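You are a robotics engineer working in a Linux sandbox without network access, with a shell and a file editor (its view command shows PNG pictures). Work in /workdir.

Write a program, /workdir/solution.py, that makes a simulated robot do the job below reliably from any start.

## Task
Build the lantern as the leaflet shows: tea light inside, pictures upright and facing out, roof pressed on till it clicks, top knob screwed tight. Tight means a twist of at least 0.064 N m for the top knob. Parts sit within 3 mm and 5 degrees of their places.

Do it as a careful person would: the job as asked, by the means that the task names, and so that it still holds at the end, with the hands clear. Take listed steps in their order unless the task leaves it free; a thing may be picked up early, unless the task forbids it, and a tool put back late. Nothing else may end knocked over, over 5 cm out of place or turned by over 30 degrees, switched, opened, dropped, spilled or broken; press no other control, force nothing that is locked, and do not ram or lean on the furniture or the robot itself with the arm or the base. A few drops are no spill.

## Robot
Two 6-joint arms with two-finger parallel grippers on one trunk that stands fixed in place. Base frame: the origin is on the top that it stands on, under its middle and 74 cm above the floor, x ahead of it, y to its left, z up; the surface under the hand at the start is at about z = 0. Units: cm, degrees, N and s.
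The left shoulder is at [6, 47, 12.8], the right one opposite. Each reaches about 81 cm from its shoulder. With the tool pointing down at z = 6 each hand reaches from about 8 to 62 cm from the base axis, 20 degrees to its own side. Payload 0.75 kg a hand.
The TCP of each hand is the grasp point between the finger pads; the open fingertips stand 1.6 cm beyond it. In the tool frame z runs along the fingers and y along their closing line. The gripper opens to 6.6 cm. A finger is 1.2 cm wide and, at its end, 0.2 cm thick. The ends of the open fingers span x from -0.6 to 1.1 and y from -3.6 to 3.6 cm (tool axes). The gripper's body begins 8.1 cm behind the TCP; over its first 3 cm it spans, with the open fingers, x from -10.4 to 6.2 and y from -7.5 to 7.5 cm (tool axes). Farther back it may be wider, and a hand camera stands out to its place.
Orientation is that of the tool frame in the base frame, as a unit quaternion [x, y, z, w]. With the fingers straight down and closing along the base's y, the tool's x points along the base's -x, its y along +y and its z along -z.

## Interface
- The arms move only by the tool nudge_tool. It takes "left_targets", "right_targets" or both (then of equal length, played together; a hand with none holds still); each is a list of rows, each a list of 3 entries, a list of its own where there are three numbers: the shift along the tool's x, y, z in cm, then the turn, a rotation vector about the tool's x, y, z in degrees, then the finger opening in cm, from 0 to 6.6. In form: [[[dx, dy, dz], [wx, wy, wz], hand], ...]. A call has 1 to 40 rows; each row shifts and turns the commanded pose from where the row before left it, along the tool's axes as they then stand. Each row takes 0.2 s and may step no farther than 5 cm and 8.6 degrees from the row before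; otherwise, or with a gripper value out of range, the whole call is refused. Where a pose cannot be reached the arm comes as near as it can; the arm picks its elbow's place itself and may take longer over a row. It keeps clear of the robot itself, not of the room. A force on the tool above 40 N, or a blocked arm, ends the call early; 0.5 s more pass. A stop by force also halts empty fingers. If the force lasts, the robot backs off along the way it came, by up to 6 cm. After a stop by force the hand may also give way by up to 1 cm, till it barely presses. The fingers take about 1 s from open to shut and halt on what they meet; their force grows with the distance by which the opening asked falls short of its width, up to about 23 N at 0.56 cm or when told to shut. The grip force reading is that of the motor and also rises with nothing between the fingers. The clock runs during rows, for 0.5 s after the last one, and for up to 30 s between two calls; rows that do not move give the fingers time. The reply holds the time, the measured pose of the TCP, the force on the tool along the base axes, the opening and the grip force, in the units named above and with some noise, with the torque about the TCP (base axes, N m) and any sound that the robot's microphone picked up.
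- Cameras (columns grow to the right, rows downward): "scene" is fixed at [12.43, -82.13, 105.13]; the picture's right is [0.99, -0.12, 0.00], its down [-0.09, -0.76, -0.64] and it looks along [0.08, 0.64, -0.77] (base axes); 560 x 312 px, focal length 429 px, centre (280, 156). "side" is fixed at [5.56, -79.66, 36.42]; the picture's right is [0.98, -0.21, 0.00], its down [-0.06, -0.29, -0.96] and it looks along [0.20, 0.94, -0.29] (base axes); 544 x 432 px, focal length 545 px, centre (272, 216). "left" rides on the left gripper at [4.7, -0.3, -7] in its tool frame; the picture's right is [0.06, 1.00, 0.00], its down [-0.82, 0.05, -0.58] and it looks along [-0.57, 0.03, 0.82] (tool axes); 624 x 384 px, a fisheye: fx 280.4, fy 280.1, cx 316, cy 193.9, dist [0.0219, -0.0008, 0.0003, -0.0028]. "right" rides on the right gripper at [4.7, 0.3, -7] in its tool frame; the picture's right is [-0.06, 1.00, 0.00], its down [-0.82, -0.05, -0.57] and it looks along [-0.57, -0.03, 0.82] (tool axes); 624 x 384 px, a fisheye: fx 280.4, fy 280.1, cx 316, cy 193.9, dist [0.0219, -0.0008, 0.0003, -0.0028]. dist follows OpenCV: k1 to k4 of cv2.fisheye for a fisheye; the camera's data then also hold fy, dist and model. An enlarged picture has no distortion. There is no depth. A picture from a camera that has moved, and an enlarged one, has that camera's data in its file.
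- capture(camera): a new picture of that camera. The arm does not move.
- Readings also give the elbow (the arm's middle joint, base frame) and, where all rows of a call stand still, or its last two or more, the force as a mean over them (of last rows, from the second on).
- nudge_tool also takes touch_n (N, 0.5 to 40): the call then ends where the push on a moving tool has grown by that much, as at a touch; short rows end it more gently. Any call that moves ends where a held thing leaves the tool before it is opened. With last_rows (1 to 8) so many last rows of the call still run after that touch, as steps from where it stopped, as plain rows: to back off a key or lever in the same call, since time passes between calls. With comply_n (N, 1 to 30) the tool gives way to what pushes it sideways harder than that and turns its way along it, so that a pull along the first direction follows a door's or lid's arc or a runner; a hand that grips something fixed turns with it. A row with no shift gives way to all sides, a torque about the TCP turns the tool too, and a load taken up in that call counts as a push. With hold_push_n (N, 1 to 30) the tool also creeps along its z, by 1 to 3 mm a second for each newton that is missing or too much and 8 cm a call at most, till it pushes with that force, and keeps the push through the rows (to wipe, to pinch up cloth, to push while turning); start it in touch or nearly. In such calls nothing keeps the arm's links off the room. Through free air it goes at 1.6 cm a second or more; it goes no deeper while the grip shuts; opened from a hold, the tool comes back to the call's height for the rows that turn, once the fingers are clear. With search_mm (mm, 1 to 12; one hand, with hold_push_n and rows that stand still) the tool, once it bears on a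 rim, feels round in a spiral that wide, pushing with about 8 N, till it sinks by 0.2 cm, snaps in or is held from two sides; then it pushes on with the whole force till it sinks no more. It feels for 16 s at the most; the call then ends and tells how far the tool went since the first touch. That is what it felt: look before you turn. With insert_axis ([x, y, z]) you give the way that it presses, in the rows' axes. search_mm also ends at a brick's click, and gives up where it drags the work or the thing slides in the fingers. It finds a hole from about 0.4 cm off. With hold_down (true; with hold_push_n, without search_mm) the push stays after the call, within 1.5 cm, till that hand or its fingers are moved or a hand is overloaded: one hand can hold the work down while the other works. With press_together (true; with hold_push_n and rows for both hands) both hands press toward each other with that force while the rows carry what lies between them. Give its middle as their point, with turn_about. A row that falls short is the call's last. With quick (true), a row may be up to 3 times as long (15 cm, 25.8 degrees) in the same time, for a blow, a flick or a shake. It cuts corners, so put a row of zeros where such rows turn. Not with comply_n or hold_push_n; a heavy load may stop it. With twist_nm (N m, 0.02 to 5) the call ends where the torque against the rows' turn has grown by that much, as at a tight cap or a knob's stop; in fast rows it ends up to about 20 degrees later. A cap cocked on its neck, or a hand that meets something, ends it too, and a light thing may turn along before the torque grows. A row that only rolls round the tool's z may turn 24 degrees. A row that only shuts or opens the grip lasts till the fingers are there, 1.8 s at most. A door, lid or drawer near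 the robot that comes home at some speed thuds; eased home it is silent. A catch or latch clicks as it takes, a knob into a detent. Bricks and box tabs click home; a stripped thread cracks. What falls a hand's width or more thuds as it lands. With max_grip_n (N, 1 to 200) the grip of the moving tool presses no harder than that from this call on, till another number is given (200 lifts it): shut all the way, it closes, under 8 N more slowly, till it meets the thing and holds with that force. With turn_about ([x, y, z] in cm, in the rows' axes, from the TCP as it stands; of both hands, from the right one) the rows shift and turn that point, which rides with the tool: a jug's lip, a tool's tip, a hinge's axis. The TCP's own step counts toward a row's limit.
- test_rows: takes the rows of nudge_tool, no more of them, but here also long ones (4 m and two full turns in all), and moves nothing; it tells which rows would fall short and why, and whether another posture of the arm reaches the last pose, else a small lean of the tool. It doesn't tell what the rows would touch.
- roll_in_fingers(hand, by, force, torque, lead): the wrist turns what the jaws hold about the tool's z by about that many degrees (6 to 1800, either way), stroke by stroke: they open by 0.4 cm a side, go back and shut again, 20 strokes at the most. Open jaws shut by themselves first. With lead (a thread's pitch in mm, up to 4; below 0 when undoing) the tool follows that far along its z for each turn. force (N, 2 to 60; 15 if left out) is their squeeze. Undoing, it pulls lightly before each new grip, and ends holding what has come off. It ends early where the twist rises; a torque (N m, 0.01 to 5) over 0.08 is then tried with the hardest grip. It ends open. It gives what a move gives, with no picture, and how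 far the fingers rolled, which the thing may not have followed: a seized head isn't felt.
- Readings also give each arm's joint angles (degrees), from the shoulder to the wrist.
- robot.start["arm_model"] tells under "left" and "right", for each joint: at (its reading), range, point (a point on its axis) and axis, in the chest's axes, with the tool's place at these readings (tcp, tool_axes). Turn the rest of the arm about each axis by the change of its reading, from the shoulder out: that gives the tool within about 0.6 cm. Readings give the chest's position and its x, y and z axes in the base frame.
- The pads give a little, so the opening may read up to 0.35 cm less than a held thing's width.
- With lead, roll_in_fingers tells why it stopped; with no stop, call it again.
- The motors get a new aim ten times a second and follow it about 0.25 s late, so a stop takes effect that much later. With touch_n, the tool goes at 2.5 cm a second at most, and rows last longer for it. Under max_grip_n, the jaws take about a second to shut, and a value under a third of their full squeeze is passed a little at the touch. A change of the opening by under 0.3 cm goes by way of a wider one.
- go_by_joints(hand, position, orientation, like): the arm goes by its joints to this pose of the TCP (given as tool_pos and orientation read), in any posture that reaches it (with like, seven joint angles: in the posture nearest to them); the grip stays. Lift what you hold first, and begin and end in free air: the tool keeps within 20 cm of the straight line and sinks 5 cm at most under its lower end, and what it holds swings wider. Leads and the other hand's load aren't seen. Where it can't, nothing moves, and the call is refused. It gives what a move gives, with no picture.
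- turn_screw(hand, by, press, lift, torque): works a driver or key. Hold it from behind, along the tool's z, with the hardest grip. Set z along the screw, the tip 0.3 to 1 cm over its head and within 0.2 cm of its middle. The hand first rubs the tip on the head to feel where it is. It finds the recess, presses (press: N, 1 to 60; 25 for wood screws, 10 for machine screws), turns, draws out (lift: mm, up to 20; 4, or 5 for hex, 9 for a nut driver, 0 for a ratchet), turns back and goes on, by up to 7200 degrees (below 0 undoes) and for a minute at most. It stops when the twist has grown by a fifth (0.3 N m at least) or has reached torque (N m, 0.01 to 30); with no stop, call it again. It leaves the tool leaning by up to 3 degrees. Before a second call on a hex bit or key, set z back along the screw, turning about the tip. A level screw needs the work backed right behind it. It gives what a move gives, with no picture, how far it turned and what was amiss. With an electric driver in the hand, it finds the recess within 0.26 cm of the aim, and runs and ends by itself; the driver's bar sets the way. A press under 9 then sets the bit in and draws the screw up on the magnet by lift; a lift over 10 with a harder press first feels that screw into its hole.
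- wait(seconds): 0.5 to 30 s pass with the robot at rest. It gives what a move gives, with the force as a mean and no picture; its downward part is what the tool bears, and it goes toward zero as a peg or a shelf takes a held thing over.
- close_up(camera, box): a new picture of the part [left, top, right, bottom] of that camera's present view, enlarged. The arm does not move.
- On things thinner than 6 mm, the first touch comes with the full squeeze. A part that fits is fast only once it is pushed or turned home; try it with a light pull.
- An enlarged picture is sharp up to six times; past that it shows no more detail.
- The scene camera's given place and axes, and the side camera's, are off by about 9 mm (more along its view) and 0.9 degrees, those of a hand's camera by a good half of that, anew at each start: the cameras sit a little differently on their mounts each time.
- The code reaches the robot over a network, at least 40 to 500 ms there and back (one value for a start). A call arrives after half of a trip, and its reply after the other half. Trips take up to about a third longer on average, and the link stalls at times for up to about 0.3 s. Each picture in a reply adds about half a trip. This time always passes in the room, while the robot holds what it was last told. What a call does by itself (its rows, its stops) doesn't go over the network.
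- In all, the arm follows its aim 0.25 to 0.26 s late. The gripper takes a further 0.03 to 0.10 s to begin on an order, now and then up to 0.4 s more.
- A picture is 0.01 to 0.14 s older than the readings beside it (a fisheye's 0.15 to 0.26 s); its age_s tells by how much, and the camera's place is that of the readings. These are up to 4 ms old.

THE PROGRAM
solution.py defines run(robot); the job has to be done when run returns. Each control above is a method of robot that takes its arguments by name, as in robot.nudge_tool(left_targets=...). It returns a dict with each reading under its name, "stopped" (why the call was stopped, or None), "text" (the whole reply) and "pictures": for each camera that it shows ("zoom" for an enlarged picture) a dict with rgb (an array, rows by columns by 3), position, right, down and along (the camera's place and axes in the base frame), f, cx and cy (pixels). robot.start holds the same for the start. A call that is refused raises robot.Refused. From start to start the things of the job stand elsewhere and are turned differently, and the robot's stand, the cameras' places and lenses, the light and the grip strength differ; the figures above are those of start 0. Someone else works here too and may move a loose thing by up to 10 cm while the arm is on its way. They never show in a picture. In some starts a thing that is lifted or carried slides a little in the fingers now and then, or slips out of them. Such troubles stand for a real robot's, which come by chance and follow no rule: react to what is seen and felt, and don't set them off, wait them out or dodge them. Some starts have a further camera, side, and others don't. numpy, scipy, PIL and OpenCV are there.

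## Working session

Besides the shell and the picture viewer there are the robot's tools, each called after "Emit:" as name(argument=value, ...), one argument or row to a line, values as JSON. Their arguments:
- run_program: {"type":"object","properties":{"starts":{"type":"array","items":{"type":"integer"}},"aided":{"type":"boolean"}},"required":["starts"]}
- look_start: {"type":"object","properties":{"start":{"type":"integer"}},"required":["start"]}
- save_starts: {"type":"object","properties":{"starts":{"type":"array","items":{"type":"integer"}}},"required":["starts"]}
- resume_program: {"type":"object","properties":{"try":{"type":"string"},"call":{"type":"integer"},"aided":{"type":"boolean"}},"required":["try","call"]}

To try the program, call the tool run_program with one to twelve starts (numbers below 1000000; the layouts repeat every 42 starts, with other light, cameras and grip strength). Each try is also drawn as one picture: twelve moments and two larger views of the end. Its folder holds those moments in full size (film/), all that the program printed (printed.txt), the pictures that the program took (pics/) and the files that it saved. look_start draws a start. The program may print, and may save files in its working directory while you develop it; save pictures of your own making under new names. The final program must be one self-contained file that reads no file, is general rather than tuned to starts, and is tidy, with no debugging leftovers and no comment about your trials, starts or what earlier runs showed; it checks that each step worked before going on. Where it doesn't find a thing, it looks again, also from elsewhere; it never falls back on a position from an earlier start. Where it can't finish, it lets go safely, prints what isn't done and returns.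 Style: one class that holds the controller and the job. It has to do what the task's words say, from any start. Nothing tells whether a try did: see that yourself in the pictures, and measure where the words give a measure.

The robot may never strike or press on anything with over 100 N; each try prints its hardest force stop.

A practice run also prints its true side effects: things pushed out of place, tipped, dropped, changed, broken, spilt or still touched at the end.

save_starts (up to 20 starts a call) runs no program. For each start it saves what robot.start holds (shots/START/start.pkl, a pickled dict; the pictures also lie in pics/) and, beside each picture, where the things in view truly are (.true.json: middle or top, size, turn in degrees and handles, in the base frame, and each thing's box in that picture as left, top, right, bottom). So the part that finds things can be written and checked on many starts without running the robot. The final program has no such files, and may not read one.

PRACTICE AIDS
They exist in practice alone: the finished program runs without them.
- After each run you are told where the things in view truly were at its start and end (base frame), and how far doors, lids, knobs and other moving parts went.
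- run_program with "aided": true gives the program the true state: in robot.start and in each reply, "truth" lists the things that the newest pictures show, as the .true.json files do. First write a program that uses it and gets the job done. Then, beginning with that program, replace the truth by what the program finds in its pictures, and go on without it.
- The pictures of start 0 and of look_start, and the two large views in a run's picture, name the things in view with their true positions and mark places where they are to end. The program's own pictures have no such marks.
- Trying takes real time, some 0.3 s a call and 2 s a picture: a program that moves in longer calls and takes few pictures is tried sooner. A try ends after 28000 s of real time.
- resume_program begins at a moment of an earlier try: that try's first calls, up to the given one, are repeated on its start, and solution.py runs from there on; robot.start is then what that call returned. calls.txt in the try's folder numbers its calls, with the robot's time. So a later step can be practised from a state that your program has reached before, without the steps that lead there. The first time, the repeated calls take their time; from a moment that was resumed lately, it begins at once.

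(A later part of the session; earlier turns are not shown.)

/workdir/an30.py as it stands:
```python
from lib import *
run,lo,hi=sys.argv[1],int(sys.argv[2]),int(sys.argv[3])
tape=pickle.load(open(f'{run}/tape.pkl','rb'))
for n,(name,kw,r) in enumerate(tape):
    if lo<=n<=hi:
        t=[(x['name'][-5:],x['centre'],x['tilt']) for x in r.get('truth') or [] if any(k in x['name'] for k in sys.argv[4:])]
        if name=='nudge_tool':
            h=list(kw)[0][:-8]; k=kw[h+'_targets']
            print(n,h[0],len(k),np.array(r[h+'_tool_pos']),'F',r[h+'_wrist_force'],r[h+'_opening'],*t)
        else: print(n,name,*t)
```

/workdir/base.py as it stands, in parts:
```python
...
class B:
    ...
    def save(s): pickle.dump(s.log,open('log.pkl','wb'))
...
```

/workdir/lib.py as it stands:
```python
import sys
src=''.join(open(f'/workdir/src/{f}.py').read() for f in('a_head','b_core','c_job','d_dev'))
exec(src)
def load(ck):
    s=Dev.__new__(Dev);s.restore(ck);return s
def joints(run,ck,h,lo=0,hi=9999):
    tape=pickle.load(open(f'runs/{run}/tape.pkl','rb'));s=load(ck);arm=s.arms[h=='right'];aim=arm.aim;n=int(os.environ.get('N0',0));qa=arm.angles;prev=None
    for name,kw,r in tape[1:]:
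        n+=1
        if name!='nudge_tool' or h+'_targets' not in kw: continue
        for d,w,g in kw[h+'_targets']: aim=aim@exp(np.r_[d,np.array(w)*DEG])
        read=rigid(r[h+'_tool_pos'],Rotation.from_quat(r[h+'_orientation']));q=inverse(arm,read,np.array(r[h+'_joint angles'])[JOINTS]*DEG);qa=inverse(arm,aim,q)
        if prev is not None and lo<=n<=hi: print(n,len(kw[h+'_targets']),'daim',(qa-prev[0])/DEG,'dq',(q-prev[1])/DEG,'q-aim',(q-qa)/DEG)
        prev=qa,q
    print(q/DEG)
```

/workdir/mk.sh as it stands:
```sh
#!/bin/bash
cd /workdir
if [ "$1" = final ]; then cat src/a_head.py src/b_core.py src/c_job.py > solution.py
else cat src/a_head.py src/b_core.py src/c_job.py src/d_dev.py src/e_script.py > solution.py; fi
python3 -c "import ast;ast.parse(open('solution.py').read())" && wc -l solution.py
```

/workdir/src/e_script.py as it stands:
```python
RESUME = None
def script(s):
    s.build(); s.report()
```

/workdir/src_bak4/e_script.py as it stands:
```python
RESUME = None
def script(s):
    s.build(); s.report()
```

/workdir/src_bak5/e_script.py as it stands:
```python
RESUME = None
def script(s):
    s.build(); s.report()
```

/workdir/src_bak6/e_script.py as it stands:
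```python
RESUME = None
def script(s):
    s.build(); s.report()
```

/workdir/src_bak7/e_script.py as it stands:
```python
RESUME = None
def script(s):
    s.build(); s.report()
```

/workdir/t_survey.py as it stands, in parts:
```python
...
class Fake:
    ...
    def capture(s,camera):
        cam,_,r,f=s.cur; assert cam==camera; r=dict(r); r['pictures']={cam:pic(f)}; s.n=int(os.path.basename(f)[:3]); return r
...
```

Emit:
run_program(
  starts=[106,107,108,109,110,111,112,113,114,115,116,125],
  aided=false,
)

```text
start 106: the program ran to its end; ended at 1399 s after 881 calls; force stops 0; side effects: none; picture: runs/041_start106/film.png
truly, at the start (base frame, cm): electric tea light middle [41.0, 25.0, 2.0], turned -56.0 degrees; picture panel middle [29.5, 30.0, 4.4], turned -90.0 degrees; picture panel middle [29.5, 20.0, 4.4], turned -90.0 degrees; picture panel middle [29.5, -10.0, 4.4], turned -90.0 degrees; picture panel middle [29.5, -20.0, 4.4], turned -90.0 degrees; lantern roof middle [2.5, 23.3, 2.8], turned -26.0 degrees; top knob middle [35.3, -7.0, 1.7], turned -176.0 degrees; lantern frame middle [24.5, 5.0, 5.1], turned -90.0 degrees; leaflet middle [56.6, -1.9, 13.3], turned -104.0 degrees
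truly, at the end (base frame, cm): electric tea light middle [24.5, 5.0, 3.8], turned -49.0 degrees; picture panel middle [24.5, 8.8, 5.8], turned -180.0 degrees; picture panel middle [28.3, 5.0, 5.8], turned 90.0 degrees; picture panel middle [24.5, 1.1, 5.8], turned 0.0 degrees; picture panel middle [20.7, 5.0, 5.8], turned -90.0 degrees; lantern roof middle [24.6, 5.0, 11.9], turned 0.0 degrees; top knob middle [24.6, 5.0, 15.4], turned -102.0 degrees; lantern frame middle [24.6, 5.0, 5.1], turned -90.0 degrees
Setback: the tea light is not where it was
The lantern is built.

start 107: the program ran to its end; ended at 1236 s after 663 calls; force stops 0; side effects: none; picture: runs/041_start107/film.png
truly, at the start (base frame, cm): electric tea light middle [26.4, -7.3, 2.0], turned 65.0 degrees; picture panel middle [19.5, 20.0, 4.4], turned -90.0 degrees; picture panel middle [19.5, 10.0, 4.4], turned -90.0 degrees; picture panel middle [19.5, -20.0, 4.4], turned -90.0 degrees; picture panel middle [19.5, -30.0, 4.4], turned -90.0 degrees; lantern roof middle [-4.9, 30.2, 2.8], turned 169.0 degrees; top knob middle [26.0, -21.1, 1.7], turned -34.0 degrees; filament spool middle [51.5, 49.0, 3.3], turned 36.0 degrees; stock carton middle [51.5, -59.0, 5.5], turned -85.0 degrees
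truly, at the end (base frame, cm): electric tea light middle [14.5, -5.1, 3.8], turned 64.0 degrees; picture panel middle [10.7, -5.0, 5.8], turned -91.0 degrees; picture panel middle [14.6, -1.2, 5.8], turned 179.0 degrees; picture panel middle [14.4, -8.8, 5.8], turned -1.0 degrees; picture panel middle [18.3, -5.1, 5.8], turned 89.0 degrees; lantern roof middle [14.5, -5.0, 11.9], turned 89.0 degrees; top knob middle [14.5, -5.0, 15.4], turned 179.0 degrees; filament spool middle [51.5, 49.0, 3.3], turned 36.0 degrees; stock carton middle [51.5, -59.0, 5.5], turned -85.0 degrees; lantern frame middle [14.5, -5.0, 5.1], turned -91.0 degrees; leaflet middle [45.1, 3.4, 13.3], turned -81.0 degrees
The lantern is built.

start 108: the program ran to its end; ended at 946 s after 635 calls; force stops 0; side effects: none; picture: runs/041_start108/film.png
truly, at the start (base frame, cm): electric tea light middle [19.2, -15.7, 2.0], turned 175.0 degrees; picture panel middle [29.5, 25.0, 4.4], turned -90.0 degrees; picture panel middle [29.5, 15.0, 4.4], turned -90.0 degrees; picture panel middle [29.5, -15.0, 4.4], turned -90.0 degrees; picture panel middle [29.5, -25.0, 4.4], turned -90.0 degrees; lantern roof middle [6.8, 27.2, 2.8], turned 71.0 degrees; top knob middle [37.6, 7.5, 1.7], turned -20.0 degrees; leaflet middle [53.6, 7.7, 13.3], turned -99.0 degrees; lantern frame middle [24.5, 0.0, 5.1], turned -90.0 degrees
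truly, at the end (base frame, cm): electric tea light middle [24.5, -0.1, 3.8], turned 174.0 degrees; picture panel middle [24.5, 3.8, 5.8], turned 179.0 degrees; picture panel middle [28.3, 0.0, 5.8], turned 89.0 degrees; picture panel middle [24.4, -3.8, 5.8], turned -1.0 degrees; picture panel middle [20.7, 0.1, 5.8], turned -91.0 degrees; lantern roof middle [24.5, 0.0, 11.9], turned 89.0 degrees; top knob middle [24.5, 0.0, 15.4], turned -10.0 degrees
The lantern is built.

start 109: the program ran to its end; ended at 1288 s after 680 calls; force stops 0; side effects: none; picture: runs/041_start109/film.png
truly, at the start (base frame, cm): electric tea light middle [11.2, -6.8, 2.0], turned -132.0 degrees; picture panel middle [29.5, 30.0, 4.4], turned -90.0 degrees; picture panel middle [29.5, 20.0, 4.4], turned -90.0 degrees; picture panel middle [29.5, -10.0, 4.4], turned -90.0 degrees; picture panel middle [29.5, -20.0, 4.4], turned -90.0 degrees; lantern roof middle [17.3, 30.4, 2.8], turned -135.0 degrees; top knob middle [33.0, 2.2, 1.7], turned -16.0 degrees; lantern frame middle [24.5, 5.0, 5.1], turned -90.0 degrees; leaflet middle [56.4, -1.8, 13.3], turned -82.0 degrees
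truly, at the end (base frame, cm): electric tea light middle [24.5, 5.1, 3.8], turned 18.0 degrees; picture panel middle [24.5, 8.8, 5.8], turned 179.0 degrees; picture panel middle [28.3, 5.0, 5.8], turned 89.0 degrees; picture panel middle [24.4, 1.2, 5.8], turned -1.0 degrees; picture panel middle [20.7, 5.1, 5.8], turned -91.0 degrees; lantern roof middle [24.5, 5.0, 11.9], turned -91.0 degrees; top knob middle [24.5, 5.0, 15.4], turned 126.0 degrees; lantern frame middle [24.5, 5.0, 5.1], turned -91.0 degrees; stock carton middle [61.5, -49.0, 5.5], turned -85.0 degrees
The lantern is built.

start 110: the program ran to its end; ended at 895 s after 655 calls; force stops 0; side effects: none; picture: runs/041_start110/film.png
truly, at the start (base frame, cm): electric tea light middle [37.4, -7.4, 2.0], turned 157.0 degrees; picture panel middle [29.5, 30.0, 4.4], turned -90.0 degrees; picture panel middle [29.5, 20.0, 4.4], turned -90.0 degrees; picture panel middle [29.5, -10.0, 4.4], turned -90.0 degrees; picture panel middle [29.5, -20.0, 4.4], turned -90.0 degrees; lantern roof middle [40.5, 42.8, 2.8], turned -90.0 degrees; top knob middle [11.3, 8.2, 1.7], turned 101.0 degrees; lantern frame middle [24.5, 5.0, 5.1], turned -90.0 degrees; leaflet middle [56.0, 9.4, 13.3], turned -82.0 degrees
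truly, at the end (base frame, cm): electric tea light middle [24.4, 5.0, 3.8], turned -115.0 degrees; picture panel middle [24.6, 8.8, 5.8], turned 179.0 degrees; picture panel middle [28.3, 5.0, 5.8], turned 89.0 degrees; picture panel middle [24.5, 1.2, 5.8], turned -1.0 degrees; picture panel middle [20.7, 5.1, 5.8], turned -91.0 degrees; lantern roof middle [24.5, 5.0, 11.9], turned -91.0 degrees; top knob middle [24.5, 5.0, 15.4], turned 116.0 degrees; lantern frame middle [24.5, 5.0, 5.1], turned -91.0 degrees; stock carton middle [61.5, -49.0, 5.5], turned -85.0 degrees
The lantern is built.

start 111: the program ran to its end; ended at 1202 s after 707 calls; force stops 0; side effects: none; picture: runs/041_start111/film.png
truly, at the start (base frame, cm): electric tea light middle [35.7, 15.4, 2.0], turned 8.0 degrees; picture panel middle [29.5, 35.0, 4.4], turned -90.0 degrees; picture panel middle [29.5, 25.0, 4.4], turned -90.0 degrees; picture panel middle [29.5, -5.0, 4.4], turned -90.0 degrees; picture panel middle [29.5, -15.0, 4.4], turned -90.0 degrees; lantern roof middle [34.6, 50.0, 2.8], turned 113.0 degrees; top knob middle [36.5, -0.9, 1.7], turned 77.0 degrees; lantern frame middle [24.5, 10.0, 5.1], turned -90.0 degrees; leaflet middle [50.8, 15.6, 13.3], turned -88.0 degrees
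truly, at the end (base frame, cm): electric tea light middle [24.5, 10.1, 3.8], turned -38.0 degrees; picture panel middle [24.4, 6.2, 5.8], turned -1.0 degrees; picture panel middle [24.5, 13.8, 5.8], turned 179.0 degrees; picture panel middle [28.3, 10.0, 5.8], turned 89.0 degrees; picture panel middle [20.7, 10.1, 5.8], turned -91.0 degrees; lantern roof middle [24.5, 10.0, 11.9], turned 89.0 degrees; top knob middle [24.5, 10.0, 15.4], turned 61.0 degrees; lantern frame middle [24.5, 10.0, 5.1], turned -91.0 degrees; leaflet middle [50.8, 15.6, 13.3], turned -88.0 degrees; stock carton middle [61.5, -44.0, 5.5], turned -85.0 degrees
Setback: the roof is not where it was
The lantern is built.

start 112: the program ran to its end; ended at 982 s after 672 calls; force stops 0; side effects: none; picture: runs/041_start112/film.png
truly, at the start (base frame, cm): electric tea light middle [35.5, 24.4, 2.0], turned 100.0 degrees; picture panel middle [29.5, 30.0, 4.4], turned -90.0 degrees; picture panel middle [29.5, 20.0, 4.4], turned -90.0 degrees; picture panel middle [29.5, -10.0, 4.4], turned -90.0 degrees; picture panel middle [29.5, -20.0, 4.4], turned -90.0 degrees; lantern roof middle [21.6, 42.9, 2.8], turned -111.0 degrees; top knob middle [18.8, 25.2, 1.7], turned 82.0 degrees; lantern frame middle [24.5, 5.0, 5.1], turned -90.0 degrees; leaflet middle [55.3, 13.1, 13.3], turned -100.0 degrees; filament spool middle [61.5, 59.0, 3.3], turned 36.0 degrees
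truly, at the end (base frame, cm): electric tea light middle [24.5, 5.1, 3.8], turned -81.0 degrees; picture panel middle [24.5, 8.8, 5.8], turned 179.0 degrees; picture panel middle [28.3, 5.0, 5.8], turned 89.0 degrees; picture panel middle [24.5, 1.2, 5.8], turned -1.0 degrees; picture panel middle [20.7, 5.0, 5.8], turned -91.0 degrees; lantern roof middle [24.5, 5.0, 11.9], turned -91.0 degrees; top knob middle [24.5, 5.0, 15.4], turned 152.0 degrees; lantern frame middle [24.5, 5.0, 5.1], turned -91.0 degrees; leaflet middle [55.3, 13.1, 13.3], turned -100.0 degrees
The lantern is built.

start 113: the program ran to its end; ended at 977 s after 681 calls; force stops 0; side effects: none; picture: runs/041_start113/film.png
truly, at the start (base frame, cm): electric tea light middle [24.7, 35.4, 2.0], turned 169.0 degrees; picture panel middle [24.5, 25.0, 4.4], turned -90.0 degrees; picture panel middle [24.5, 15.0, 4.4], turned -90.0 degrees; picture panel middle [24.5, -15.0, 4.4], turned -90.0 degrees; picture panel middle [24.5, -25.0, 4.4], turned -90.0 degrees; lantern roof middle [2.7, 15.1, 2.8], turned -73.0 degrees; top knob middle [1.9, -9.1, 1.7], turned 153.0 degrees; leaflet middle [52.8, 0.7, 13.3], turned -101.0 degrees; lantern frame middle [19.5, 0.0, 5.1], turned -90.0 degrees
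truly, at the end (base frame, cm): electric tea light middle [19.5, 0.1, 3.8], turned 138.0 degrees; picture panel middle [19.5, 3.8, 5.8], turned 179.0 degrees; picture panel middle [23.3, 0.0, 5.8], turned 89.0 degrees; picture panel middle [19.4, -3.8, 5.8], turned -1.0 degrees; picture panel middle [15.7, 0.0, 5.8], turned -91.0 degrees; lantern roof middle [19.5, 0.0, 11.9], turned -91.0 degrees; top knob middle [19.5, 0.0, 15.4], turned 124.0 degrees; stock carton middle [56.5, -54.0, 5.5], turned -85.0 degrees; filament spool middle [56.5, 54.0, 3.3], turned 36.0 degrees
The lantern is built.

start 114: the program ran to its end; ended at 994 s after 709 calls; force stops 0; side effects: none; picture: runs/041_start114/film.png
truly, at the start (base frame, cm): electric tea light middle [29.7, 21.9, 2.0], turned 7.0 degrees; picture panel middle [24.5, 30.0, 4.4], turned -90.0 degrees; picture panel middle [24.5, 20.0, 4.4], turned -90.0 degrees; picture panel middle [24.5, -10.0, 4.4], turned -90.0 degrees; picture panel middle [24.5, -20.0, 4.4], turned -90.0 degrees; lantern roof middle [33.6, 44.0, 2.8], turned -70.0 degrees; top knob middle [29.6, 10.6, 1.7], turned -118.0 degrees; lantern frame middle [19.5, 5.0, 5.1], turned -90.0 degrees; leaflet middle [46.6, 7.4, 13.3], turned -92.0 degrees; filament spool middle [56.5, 59.0, 3.3], turned 36.0 degrees
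truly, at the end (base frame, cm): electric tea light middle [19.4, 5.1, 3.8], turned -158.0 degrees; picture panel middle [19.5, 8.8, 5.8], turned 179.0 degrees; picture panel middle [23.3, 5.0, 5.8], turned 89.0 degrees; picture panel middle [19.4, 1.2, 5.8], turned -1.0 degrees; picture panel middle [15.7, 5.1, 5.8], turned -91.0 degrees; lantern roof middle [19.5, 5.0, 11.9], turned -91.0 degrees; top knob middle [19.5, 5.0, 15.4], turned 97.0 degrees; stock carton middle [56.5, -49.0, 5.5], turned -85.0 degrees; lantern frame middle [19.5, 5.0, 5.1], turned -91.0 degrees; leaflet middle [46.6, 7.4, 13.3], turned -92.0 degrees
The lantern is built.

start 115: the program ran to its end; ended at 1140 s after 712 calls; force stops 0; side effects: none; picture: runs/041_start115/film.png
truly, at the start (base frame, cm): electric tea light middle [13.0, 18.0, 2.0], turned 82.0 degrees; picture panel middle [29.5, 20.0, 4.4], turned -90.0 degrees; picture panel middle [29.5, 10.0, 4.4], turned -90.0 degrees; picture panel middle [29.5, -20.0, 4.4], turned -90.0 degrees; picture panel middle [29.5, -30.0, 4.4], turned -90.0 degrees; lantern roof middle [12.3, 33.9, 2.8], turned -83.0 degrees; top knob middle [40.2, 12.5, 1.7], turned 17.0 degrees; leaflet middle [50.1, -16.8, 13.3], turned -84.0 degrees; lantern frame middle [24.5, -5.0, 5.1], turned -90.0 degrees
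truly, at the end (base frame, cm): electric tea light middle [24.6, -4.9, 3.8], turned -9.0 degrees; picture panel middle [20.7, -4.9, 5.8], turned -91.0 degrees; picture panel middle [24.5, -1.2, 5.8], turned 179.0 degrees; picture panel middle [24.5, -8.8, 5.8], turned -1.0 degrees; picture panel middle [28.3, -5.0, 5.8], turned 89.0 degrees; lantern roof middle [24.5, -5.0, 11.9], turned 89.0 degrees; top knob middle [24.5, -5.0, 15.4], turned -139.0 degrees; leaflet middle [50.1, -16.8, 13.3], turned -84.0 degrees; lantern frame middle [24.5, -5.0, 5.1], turned -91.0 degrees
The lantern is built.

start 116: the program ran to its end; ended at 1279 s after 722 calls; force stops 0; side effects: none; picture: runs/041_start116/film.png
truly, at the start (base frame, cm): electric tea light middle [12.1, 1.8, 2.0], turned -151.0 degrees; picture panel middle [29.5, 40.0, 4.4], turned -90.0 degrees; picture panel middle [29.5, 30.0, 4.4], turned -90.0 degrees; picture panel middle [29.5, 0.0, 4.4], turned -90.0 degrees; picture panel middle [29.5, -10.0, 4.4], turned -90.0 degrees; lantern roof middle [10.4, 30.6, 2.8], turned -29.0 degrees; top knob middle [25.8, -12.6, 1.7], turned -125.0 degrees; lantern frame middle [24.5, 15.0, 5.1], turned -90.0 degrees; leaflet middle [49.9, 19.7, 13.3], turned -107.0 degrees
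truly, at the end (base frame, cm): electric tea light middle [24.5, 15.0, 3.8], turned 177.0 degrees; picture panel middle [24.5, 11.1, 5.8], turned 0.0 degrees; picture panel middle [20.8, 15.0, 5.8], turned -90.0 degrees; picture panel middle [28.3, 15.0, 5.8], turned 90.0 degrees; picture panel middle [24.6, 18.8, 5.8], turned -180.0 degrees; lantern roof middle [24.6, 14.9, 11.9], turned 90.0 degrees; top knob middle [24.6, 14.9, 15.4], turned -49.0 degrees; lantern frame middle [24.6, 14.9, 5.1], turned -90.0 degrees; leaflet middle [49.9, 19.7, 13.3], turned -107.0 degrees; stock carton middle [61.5, -39.0, 5.5], turned -85.0 degrees
The lantern is built.

start 125: the program ran to its end; ended at 1055 s after 744 calls; force stops 0; side effects: none; picture: runs/041_start125/film.png
truly, at the start (base frame, cm): electric tea light middle [13.2, 11.9, 2.0], turned 34.0 degrees; picture panel middle [29.5, 40.0, 4.4], turned -90.0 degrees; picture panel middle [29.5, 30.0, 4.4], turned -90.0 degrees; picture panel middle [29.5, 0.0, 4.4], turned -90.0 degrees; picture panel middle [29.5, -10.0, 4.4], turned -90.0 degrees; lantern roof middle [32.4, 54.6, 2.8], turned 134.0 degrees; top knob middle [45.0, -7.6, 1.7], turned 51.0 degrees; leaflet middle [44.9, 22.9, 13.3], turned -91.0 degrees; lantern frame middle [24.5, 15.0, 5.1], turned -90.0 degrees
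truly, at the end (base frame, cm): electric tea light middle [24.5, 15.1, 3.8], turned 29.0 degrees; picture panel middle [24.5, 18.8, 5.8], turned 180.0 degrees; picture panel middle [28.4, 15.0, 5.8], turned 90.0 degrees; picture panel middle [24.5, 11.2, 5.8], turned 0.0 degrees; picture panel middle [20.7, 15.0, 5.8], turned -90.0 degrees; lantern roof middle [24.5, 15.0, 11.9], turned 180.0 degrees; top knob middle [24.5, 15.0, 15.4], turned -102.0 degrees; leaflet middle [44.9, 22.9, 13.3], turned -91.0 degrees; lantern frame middle [24.5, 15.0, 5.1], turned -90.0 degrees; stock carton middle [61.5, -39.0, 5.5], turned -85.0 degrees
The lantern is built.
```

```bash
cd /workdir && python3 - <<'E'
from PIL import Image, ImageDraw
import glob
ds=sorted(glob.glob('runs/041_*'))
W=Image.new('RGB',(4*300,3*260))
for i,d in enumerate(ds):
    z=sorted(glob.glob(d+'/pics/*_zoom.png'),key=lambda f:int(f.split('/')[-1].split('_')[0]))
    im=Image.open(z[-1]).convert('RGB').rotate(180).resize((260,260),Image.LANCZOS)
    ImageDraw.Draw(im).text((4,4),d[-3:],fill=(255,255,0)); W.paste(im,((i%4)*300,(i//4)*260))
W.save('/tmp/ends.png')
E
```

```text
(no output)
```

View /tmp/ends.png

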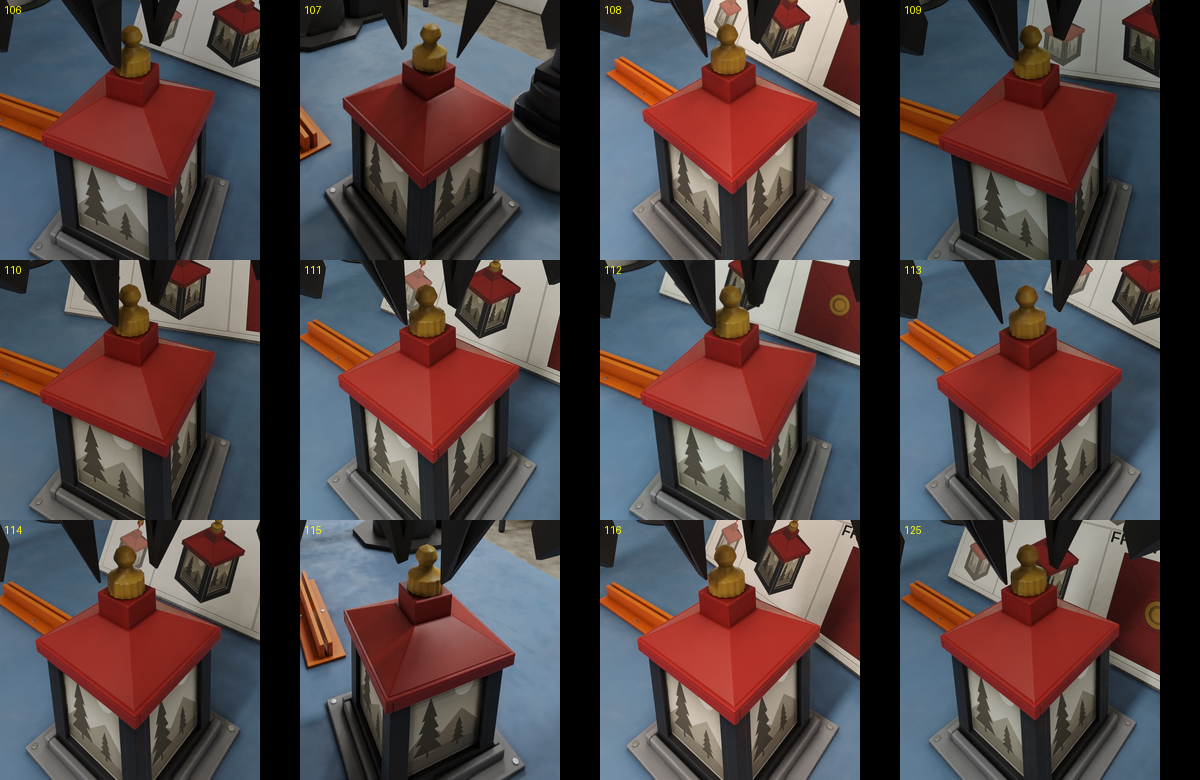

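View /workdir/runs/041_start106/film.png

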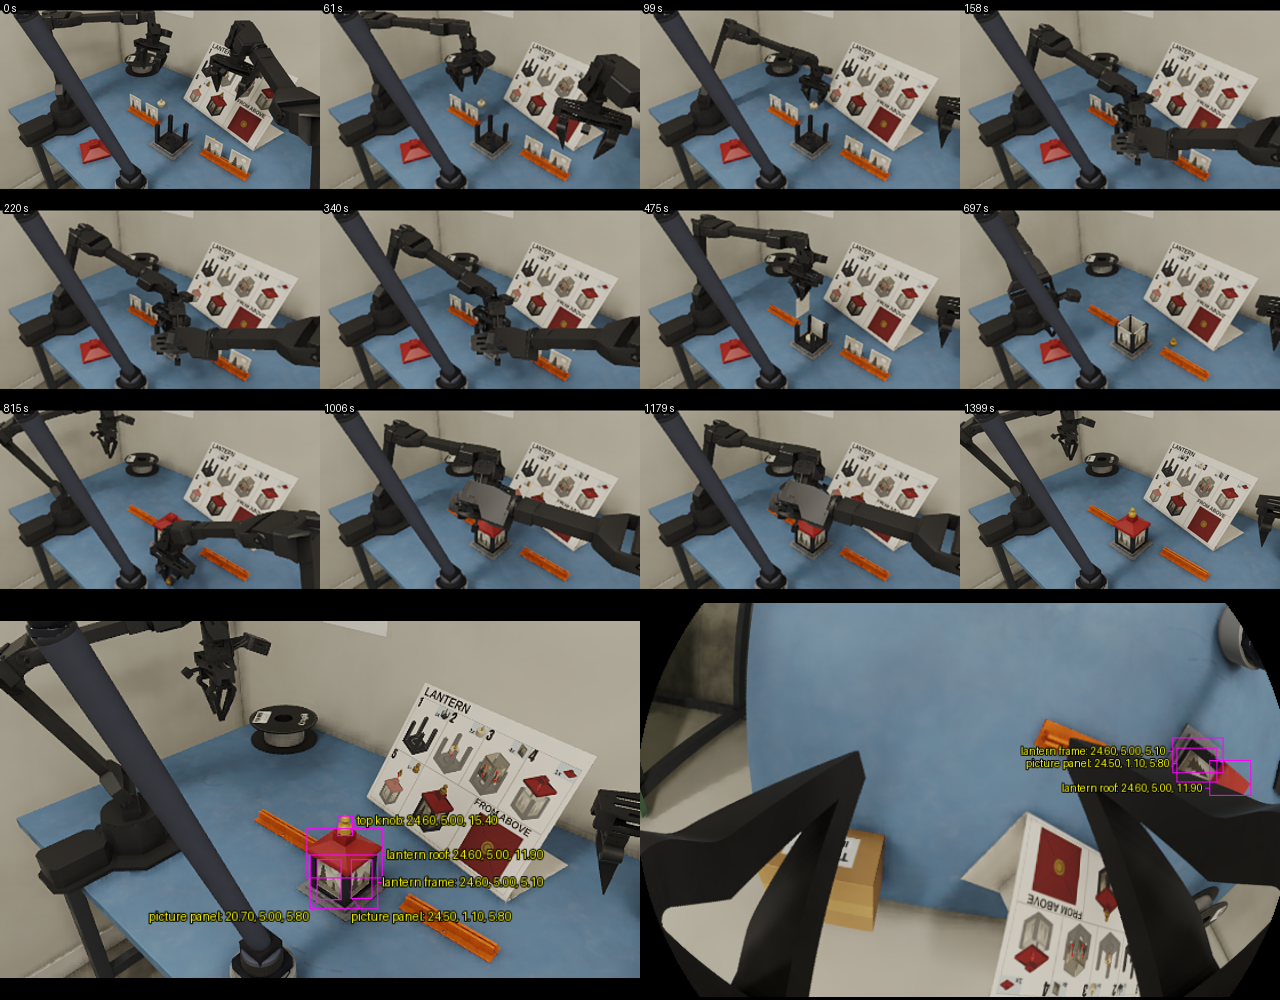

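```bash
cd /workdir && awk '$4=="close_up" && $2>130 && $2<400 {printf "%s ",$1}' runs/041_start106/calls.txt; echo; ./mk.sh
```

```text
67 68 84 85 102 103 120 121 138 139 154 155 172 173 189 190 207 208 226 227 234 235 242 243 246 252 257 266 267 
1615 solution.py
```

Emit:
run_program(
  starts=[106],
  aided=true,
)

```text
start 106: the program ran to its end; ended at 1179 s after 696 calls; force stops 0; side effects: none; picture: runs/042_start106/film.png
truly, at the start (base frame, cm): electric tea light middle [41.0, 25.0, 2.0], turned -56.0 degrees; picture panel middle [29.5, 30.0, 4.4], turned -90.0 degrees; picture panel middle [29.5, 20.0, 4.4], turned -90.0 degrees; picture panel middle [29.5, -10.0, 4.4], turned -90.0 degrees; picture panel middle [29.5, -20.0, 4.4], turned -90.0 degrees; lantern roof middle [2.5, 23.3, 2.8], turned -26.0 degrees; top knob middle [35.3, -7.0, 1.7], turned -176.0 degrees; lantern frame middle [24.5, 5.0, 5.1], turned -90.0 degrees; leaflet middle [56.6, -1.9, 13.3], turned -104.0 degrees
truly, at the end (base frame, cm): electric tea light middle [24.5, 5.1, 3.8], turned -58.0 degrees; picture panel middle [24.5, 8.9, 5.8], turned 180.0 degrees; picture panel middle [28.4, 5.1, 5.8], turned 90.0 degrees; picture panel middle [24.5, 1.3, 5.8], turned 0.0 degrees; picture panel middle [20.8, 5.1, 5.8], turned -90.0 degrees; lantern roof middle [24.5, 5.0, 11.9], turned -1.0 degrees; top knob middle [24.5, 5.0, 15.4], turned -103.0 degrees; lantern frame middle [24.5, 5.0, 5.1], turned -90.0 degrees
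The lantern is built.
calls 696 pictures 132 cpu 61 clock 1179.0
```

```bash
cd /workdir && cp final_v2.py solution.py && python3 - <<'E'
from PIL import Image, ImageDraw
import glob
d='runs/041_start106/pics/'
ns=[67,68,84,85,226,227,234,235]
W=Image.new('RGB',(4*330,2*330))
for i,n in enumerate(ns):
    im=Image.open(glob.glob(d+f'{n:03d}_*.png')[0]).convert('RGB').resize((330,330),Image.LANCZOS).point(lambda v:int(255*(v/255)**0.6))
    ImageDraw.Draw(im).text((4,4),str(n),fill=(255,255,0)); W.paste(im,((i%4)*330,(i//4)*330))
W.save('/tmp/v.png')
E
sed -n 55,86p runs/041_start106/calls.txt | awk '{printf "%s:%s ",$1,substr($4,1,1)}'
```

```text
55:n 56:n 57:n 58:c 59:c 60:n 61:n 62:n 63:n 64:n 65:n 66:n 67:c 68:c 69:n 70:n 71:n 72:n 73:n 74:n 75:n 76:n 77:n 78:n 79:n 80:n 81:n 82:n 83:n 84:c 85:c 86:n Traceback (most recent call last):
  File "<stdin>", line 7, in <module>
IndexError: list index out of range
```

View /tmp/v.png

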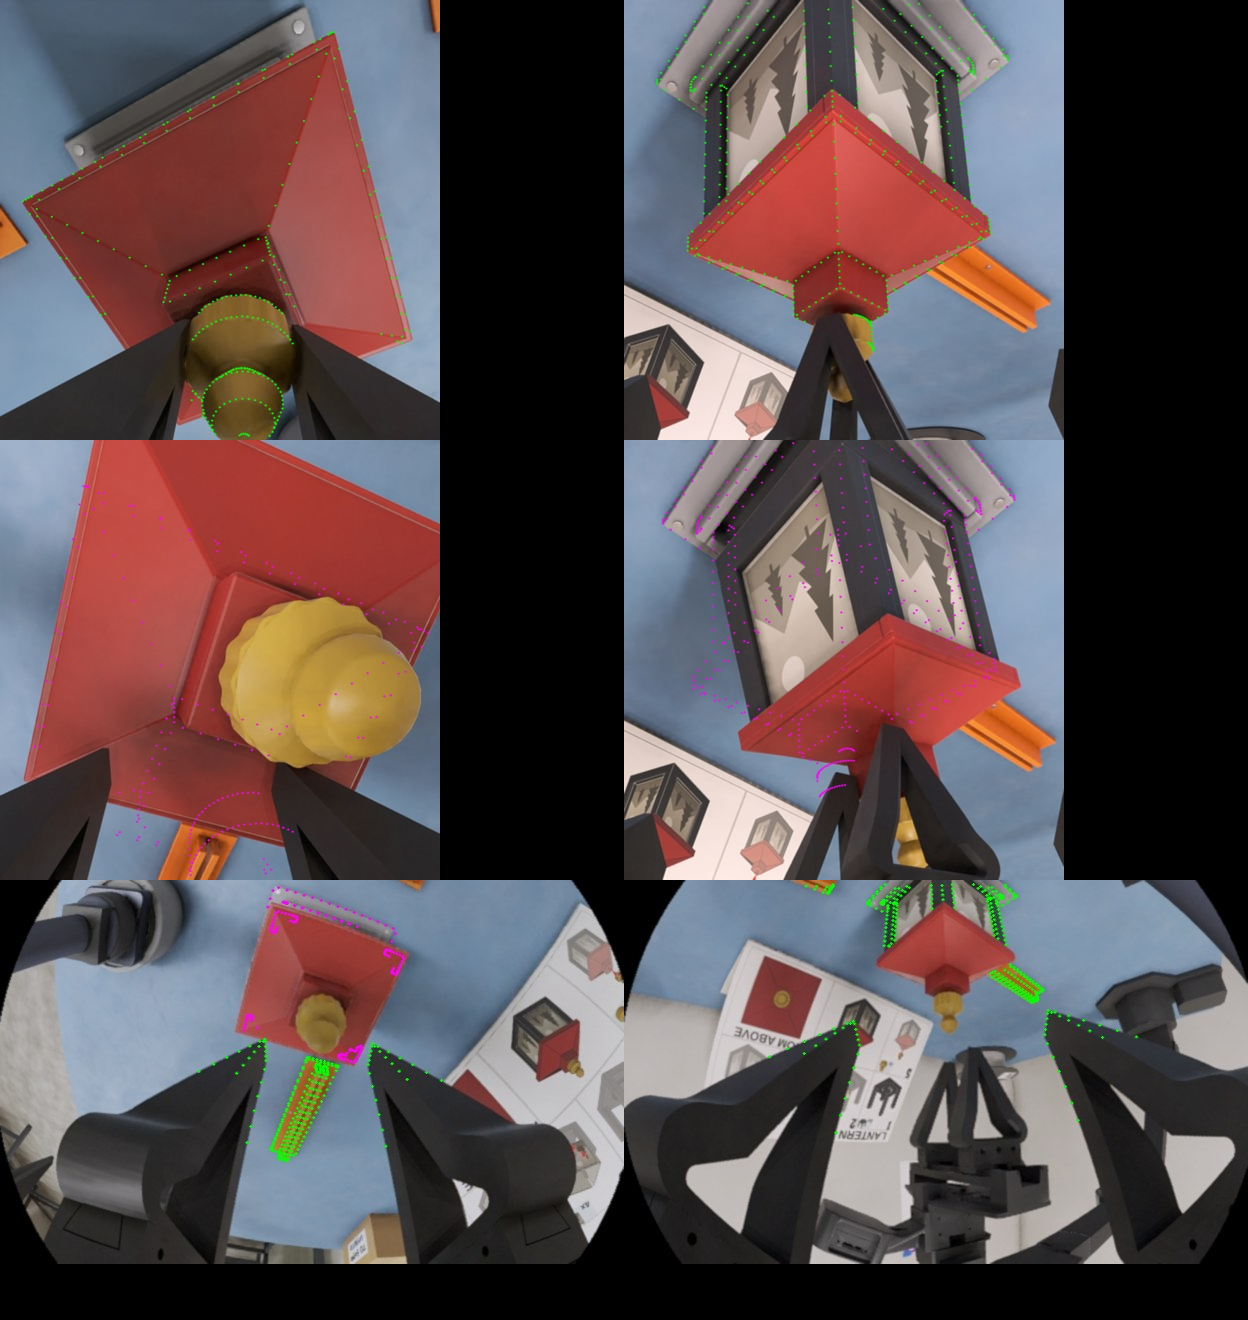

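```bash
cd /workdir && ls runs/041_start106/pics | grep png | sed 's/.png//' | head -60 | tr '\n' ' '; ls runs/041_start106/pics | grep -c png
```

```text
000_left 000_right 000_scene 000_side 002_left 005_left 008_left 011_left 012_zoom 013_zoom 016_right 017_zoom 018_zoom 021_right 024_right 027_right 028_zoom 031_left 032_zoom 033_zoom 037_right 042_zoom 045_left 046_right 049_zoom 056_zoom 062_zoom 075_zoom 076_zoom 085_zoom 086_zoom 105_zoom 106_zoom 125_zoom 126_zoom 145_zoom 146_zoom 165_zoom 166_zoom 183_zoom 184_zoom 203_zoom 204_zoom 221_zoom 222_zoom 240_zoom 242_zoom 261_zoom 262_zoom 269_zoom 270_zoom 278_zoom 279_zoom 283_zoom 289_zoom 294_zoom 304_zoom 305_zoom 308_zoom 309_zoom 157
```

```bash
cd /workdir && python3 - <<'E'
from PIL import Image, ImageDraw
d='runs/041_start106/pics/'
ns=[85,86,105,106,261,262,269,270]
W=Image.new('RGB',(4*330,2*330))
for i,n in enumerate(ns):
    im=Image.open(d+f'{n:03d}_zoom.png').convert('RGB').resize((330,330),Image.LANCZOS).point(lambda v:int(255*(v/255)**0.6))
    ImageDraw.Draw(im).text((4,4),str(n),fill=(255,255,0)); W.paste(im,((i%4)*330,(i//4)*330))
W.save('/tmp/w.png')
E
cat > /tmp/peek.py <<'E'
def run(robot):
    s = robot.start
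    print([(t['name'][-5:], t['centre'], t['tilt']) for t in s.get('truth') or [] if 'light' in t['name'] or 'frame' in t['name']], s['left_tool_pos'], s['left_wrist_force'], s['left_opening'])
    r = robot.capture(camera='right')
    print([(t['name'][-5:], t['centre'], t['tilt']) for t in r.get('truth') or [] if 'light' in t['name'] or 'frame' in t['name']])
E
```

```text
(no output)
```

View /tmp/w.png

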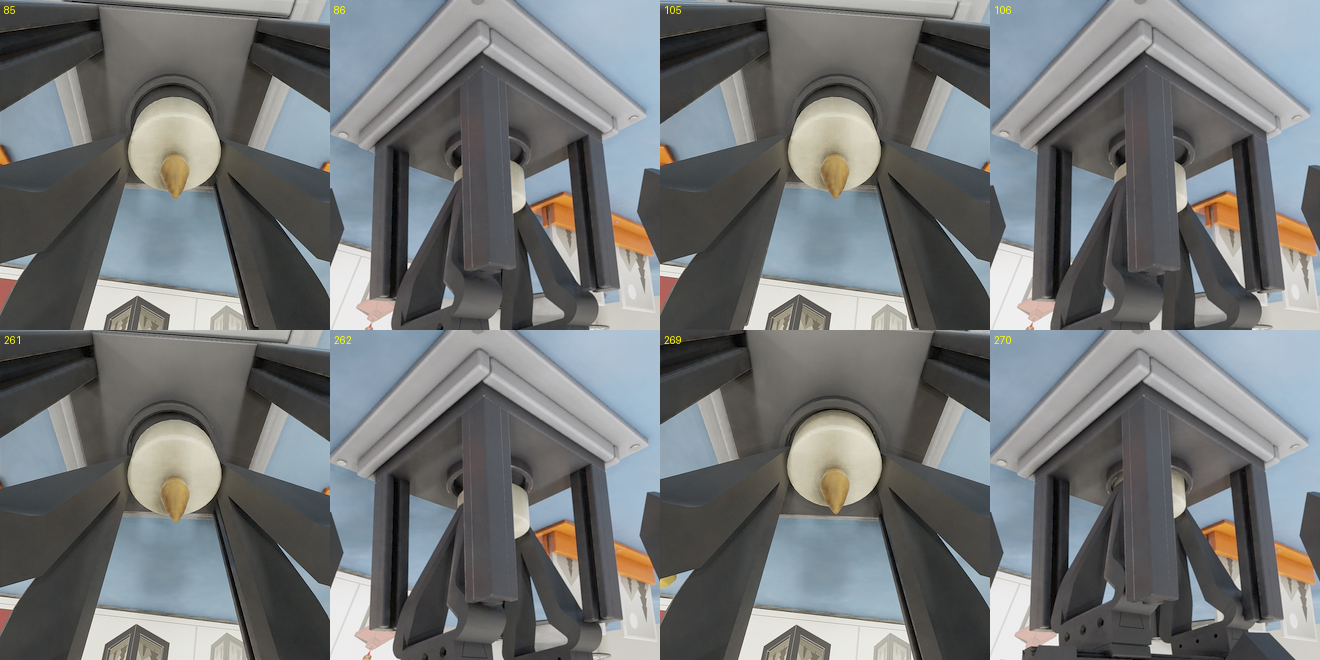

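```bash
cd /workdir && cp /tmp/peek.py solution.py
```

```text
(no output)
```

Emit:
resume_program(
  try="runs/041_start106",
  call=75,
  aided=true,
)

```text
start 106: the program ran to its end; ended at 143 s after 1 calls; force stops 0; side effects: ln light is still touched; ln frame is still touched; picture: runs/043_start106/film.png
truly, at the start (base frame, cm): electric tea light middle [41.0, 25.0, 2.0], turned -56.0 degrees; picture panel middle [29.5, 30.0, 4.4], turned -90.0 degrees; picture panel middle [29.5, 20.0, 4.4], turned -90.0 degrees; picture panel middle [29.5, -10.0, 4.4], turned -90.0 degrees; picture panel middle [29.5, -20.0, 4.4], turned -90.0 degrees; lantern roof middle [2.5, 23.3, 2.8], turned -26.0 degrees; top knob middle [35.3, -7.0, 1.7], turned -176.0 degrees; lantern frame middle [24.5, 5.0, 5.1], turned -90.0 degrees; leaflet middle [56.6, -1.9, 13.3], turned -104.0 degrees
truly, at the end (base frame, cm): electric tea light middle [24.4, 5.2, 4.2], turned -49.0 degrees; picture panel middle [29.5, 30.0, 4.4], turned -90.0 degrees; picture panel middle [29.5, 20.0, 4.4], turned -90.0 degrees; picture panel middle [29.5, -10.0, 4.4], turned -90.0 degrees; picture panel middle [29.5, -20.0, 4.4], turned -90.0 degrees; lantern roof middle [2.5, 23.3, 2.8], turned -26.0 degrees; top knob middle [35.3, -7.0, 1.7], turned -176.0 degrees; lantern frame middle [24.4, 5.1, 5.2], turned -90.0 degrees; leaflet middle [56.6, -1.9, 13.3], turned -104.0 degrees
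[('light', [24.4, 5.2, 4.2], 1), ('frame', [24.4, 5.1, 5.2], 1)] [24.82, 5.17, 4.78] [0.4, -1.3, -5.6] 3.56
[('light', [24.4, 5.2, 4.2], 1), ('frame', [24.4, 5.1, 5.2], 1)]
```

Emit:
resume_program(
  try="runs/041_start106",
  call=110,
  aided=true,
)

```text
start 106: the program ran to its end; ended at 186 s after 1 calls; force stops 0; side effects: ln light is still touched; ln frame is still touched; picture: runs/044_start106/film.png
truly, at the start (base frame, cm): electric tea light middle [41.0, 25.0, 2.0], turned -56.0 degrees; picture panel middle [29.5, 30.0, 4.4], turned -90.0 degrees; picture panel middle [29.5, 20.0, 4.4], turned -90.0 degrees; picture panel middle [29.5, -10.0, 4.4], turned -90.0 degrees; picture panel middle [29.5, -20.0, 4.4], turned -90.0 degrees; lantern roof middle [2.5, 23.3, 2.8], turned -26.0 degrees; top knob middle [35.3, -7.0, 1.7], turned -176.0 degrees; lantern frame middle [24.5, 5.0, 5.1], turned -90.0 degrees; leaflet middle [56.6, -1.9, 13.3], turned -104.0 degrees
truly, at the end (base frame, cm): electric tea light middle [24.3, 5.3, 4.4], turned -49.0 degrees; picture panel middle [29.5, 30.0, 4.4], turned -90.0 degrees; picture panel middle [29.5, 20.0, 4.4], turned -90.0 degrees; picture panel middle [29.5, -10.0, 4.4], turned -90.0 degrees; picture panel middle [29.5, -20.0, 4.4], turned -90.0 degrees; lantern roof middle [2.5, 23.3, 2.8], turned -26.0 degrees; top knob middle [35.3, -7.0, 1.7], turned -176.0 degrees; lantern frame middle [24.3, 5.1, 5.2], turned -90.0 degrees; leaflet middle [56.6, -1.9, 13.3], turned -104.0 degrees
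[('light', [24.3, 5.3, 4.4], 1), ('frame', [24.3, 5.1, 5.2], 2)] [24.77, 5.27, 5.01] [-0.1, 1.1, -4.0] 3.56
[('light', [24.3, 5.3, 4.4], 1), ('frame', [24.3, 5.1, 5.2], 2)]
```

```bash
cd /workdir && cp final_v2.py solution.py && md5sum solution.py
```

```text
25a24e1fefad35f6d088ce70cf84d6fd  solution.py
```

```bash
cd /workdir && cat > solution.py <<'E'
def run(robot):
    s = robot.start
    print(s['left_tool_pos'], s['left_wrist_force'], s['left_opening'])
    r = robot.capture(camera='right')
    print([(t['name'][-5:], t['centre'], t['tilt']) for t in r.get('truth') or [] if 'light' in t['name'] or 'frame' in t['name']])
    for k in range(5):
        r = robot.nudge_tool(left_targets=[[[0, 0, 0.3], [0, 0, 0], 0], [[0, 0, 0], [0, 0, 0], 0]])
        print(r['left_tool_pos'], r['left_wrist_force'], [(t['centre'], t['tilt']) for t in r.get('truth') or [] if 'light' in t['name'] or 'frame' in t['name']])
E
python3 an30.py runs/042_start106 52 70 frame light | cut -c1-140
```

```text
52 l 2 [25.09  5.01 13.74] F [0.4, -1.4, 4.2] 3.55 ('light', [24.6, 4.9, 13.0], 1) ('frame', [24.5, 5.0, 5.1], 0)
53 l 2 [25.06  5.01 11.91] F [1.4, -0.4, 3.9] 3.55 ('light', [24.6, 4.9, 11.1], 0) ('frame', [24.5, 5.0, 5.1], 0)
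54 l 2 [25.05  4.93  9.82] F [0.7, -2.6, 3.1] 3.55 ('light', [24.6, 4.9, 9.1], 0) ('frame', [24.5, 5.0, 5.1], 0)
55 l 2 [25.12  5.12  7.85] F [0.7, -1.9, 3.8] 3.55 ('light', [24.6, 5.1, 7.1], 0) ('frame', [24.5, 5.0, 5.1], 0)
56 l 2 [25.08  5.12  6.8 ] F [0.1, -1.2, 3.5] 3.55 ('light', [24.6, 5.1, 6.0], 0) ('frame', [24.5, 5.0, 5.1], 0)
57 l 2 [25.07  5.13  6.48] F [1.0, -1.6, 3.6] 3.55 ('light', [24.6, 5.1, 5.7], 0) ('frame', [24.5, 5.0, 5.1], 0)
58 l 2 [25.05  5.03  6.16] F [0.9, -1.4, 4.4] 3.55 ('light', [24.6, 5.0, 5.4], 0) ('frame', [24.5, 5.0, 5.1], 0)
59 close_up ('light', [24.6, 5.0, 5.4], 0) ('frame', [24.5, 5.0, 5.1], 0)
60 close_up ('light', [24.6, 5.0, 5.4], 0) ('frame', [24.5, 5.0, 5.1], 0)
61 l 2 [25.02  5.    5.88] F [0.9, -1.4, 4.3] 3.55 ('light', [24.6, 5.0, 5.1], 0) ('frame', [24.5, 5.0, 5.1], 0)
62 l 2 [24.99  4.97  5.64] F [0.9, -2.0, 3.4] 3.55 ('light', [24.5, 4.9, 4.9], 0) ('frame', [24.5, 5.0, 5.1], 0)
63 l 2 [24.93  5.06  5.25] F [0.8, -2.0, 4.1] 3.55 ('light', [24.5, 5.1, 4.5], 0) ('frame', [24.5, 5.0, 5.1], 0)
64 l 2 [24.96  5.01  4.98] F [0.8, -1.2, 3.6] 3.55 ('light', [24.5, 5.0, 4.2], 0) ('frame', [24.5, 5.0, 5.1], 0)
65 l 2 [24.96  5.02  4.82] F [0.5, -2.7, 2.6] 3.55 ('light', [24.5, 5.0, 4.0], 0) ('frame', [24.5, 5.0, 5.1], 0)
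66 close_up ('light', [24.5, 5.0, 4.0], 0) ('frame', [24.5, 5.0, 5.1], 0)
67 close_up ('light', [24.5, 5.0, 4.0], 0) ('frame', [24.5, 5.0, 5.1], 0)
68 l 2 [24.95  5.02  4.56] F [0.2, -0.6, 5.6] 3.55 ('light', [24.5, 5.0, 3.8], 0) ('frame', [24.5, 5.0, 5.1], 0)
69 l 2 [24.95  5.    4.57] F [-1.6, 3.9, 7.5] 3.55 ('light', [24.5, 5.0, 3.8], 1) ('frame', [24.5, 5.0, 5.1], 0)
70 l 2 [25.01  4.88  4.57] F [0.5, 0.6, 11.3] 3.55 ('light', [24.6, 4.9, 3.8], 0) ('frame', [24.5, 5.0, 5.1], 0)
```

Emit:
resume_program(
  try="runs/041_start106",
  call=74,
  aided=true,
)

```text
start 106: the program ran to its end; ended at 148 s after 6 calls; force stops 0; side effects: ln light is still touched; ln frame is still touched; picture: runs/045_start106/film.png
truly, at the start (base frame, cm): electric tea light middle [41.0, 25.0, 2.0], turned -56.0 degrees; picture panel middle [29.5, 30.0, 4.4], turned -90.0 degrees; picture panel middle [29.5, 20.0, 4.4], turned -90.0 degrees; picture panel middle [29.5, -10.0, 4.4], turned -90.0 degrees; picture panel middle [29.5, -20.0, 4.4], turned -90.0 degrees; lantern roof middle [2.5, 23.3, 2.8], turned -26.0 degrees; top knob middle [35.3, -7.0, 1.7], turned -176.0 degrees; lantern frame middle [24.5, 5.0, 5.1], turned -90.0 degrees; leaflet middle [56.6, -1.9, 13.3], turned -104.0 degrees
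truly, at the end (base frame, cm): electric tea light middle [24.5, 4.9, 4.0], turned -49.0 degrees; picture panel middle [29.5, 30.0, 4.4], turned -90.0 degrees; picture panel middle [29.5, 20.0, 4.4], turned -90.0 degrees; picture panel middle [29.5, -10.0, 4.4], turned -90.0 degrees; picture panel middle [29.5, -20.0, 4.4], turned -90.0 degrees; lantern roof middle [2.5, 23.3, 2.8], turned -26.0 degrees; top knob middle [35.3, -7.0, 1.7], turned -176.0 degrees; lantern frame middle [24.5, 4.9, 5.1], turned -90.0 degrees; leaflet middle [56.6, -1.9, 13.3], turned -104.0 degrees
[25.01, 4.96, 4.76] [1.5, -4.9, 14.7] 3.56
[('light', [24.6, 4.9, 4.2], 1), ('frame', [24.5, 5.0, 5.1], 0)]
[25.02, 4.93, 4.75] [1.4, -1.3, 18.4] [([24.6, 4.9, 4.2], 1), ([24.5, 5.0, 5.1], 0)]
[25.02, 4.91, 4.74] [0.3, 0.1, 21.8] [([24.6, 4.9, 4.2], 1), ([24.5, 5.0, 5.1], 0)]
[24.99, 4.9, 4.74] [-0.3, 2.7, 26.7] [([24.6, 4.9, 4.2], 1), ([24.5, 4.9, 5.1], 0)]
[25.0, 4.89, 4.72] [-1.9, 5.6, 30.8] [([24.6, 4.9, 4.1], 2), ([24.5, 4.9, 5.1], 0)]
[25.02, 4.87, 4.58] [-1.8, 7.0, 29.6] [([24.5, 4.9, 4.0], 5), ([24.5, 4.9, 5.1], 0)]
```

```bash
cd /workdir && cp solution.py /tmp/peek2.py && cp final_v2.py solution.py && md5sum solution.py
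```

```text
25a24e1fefad35f6d088ce70cf84d6fd  solution.py
```

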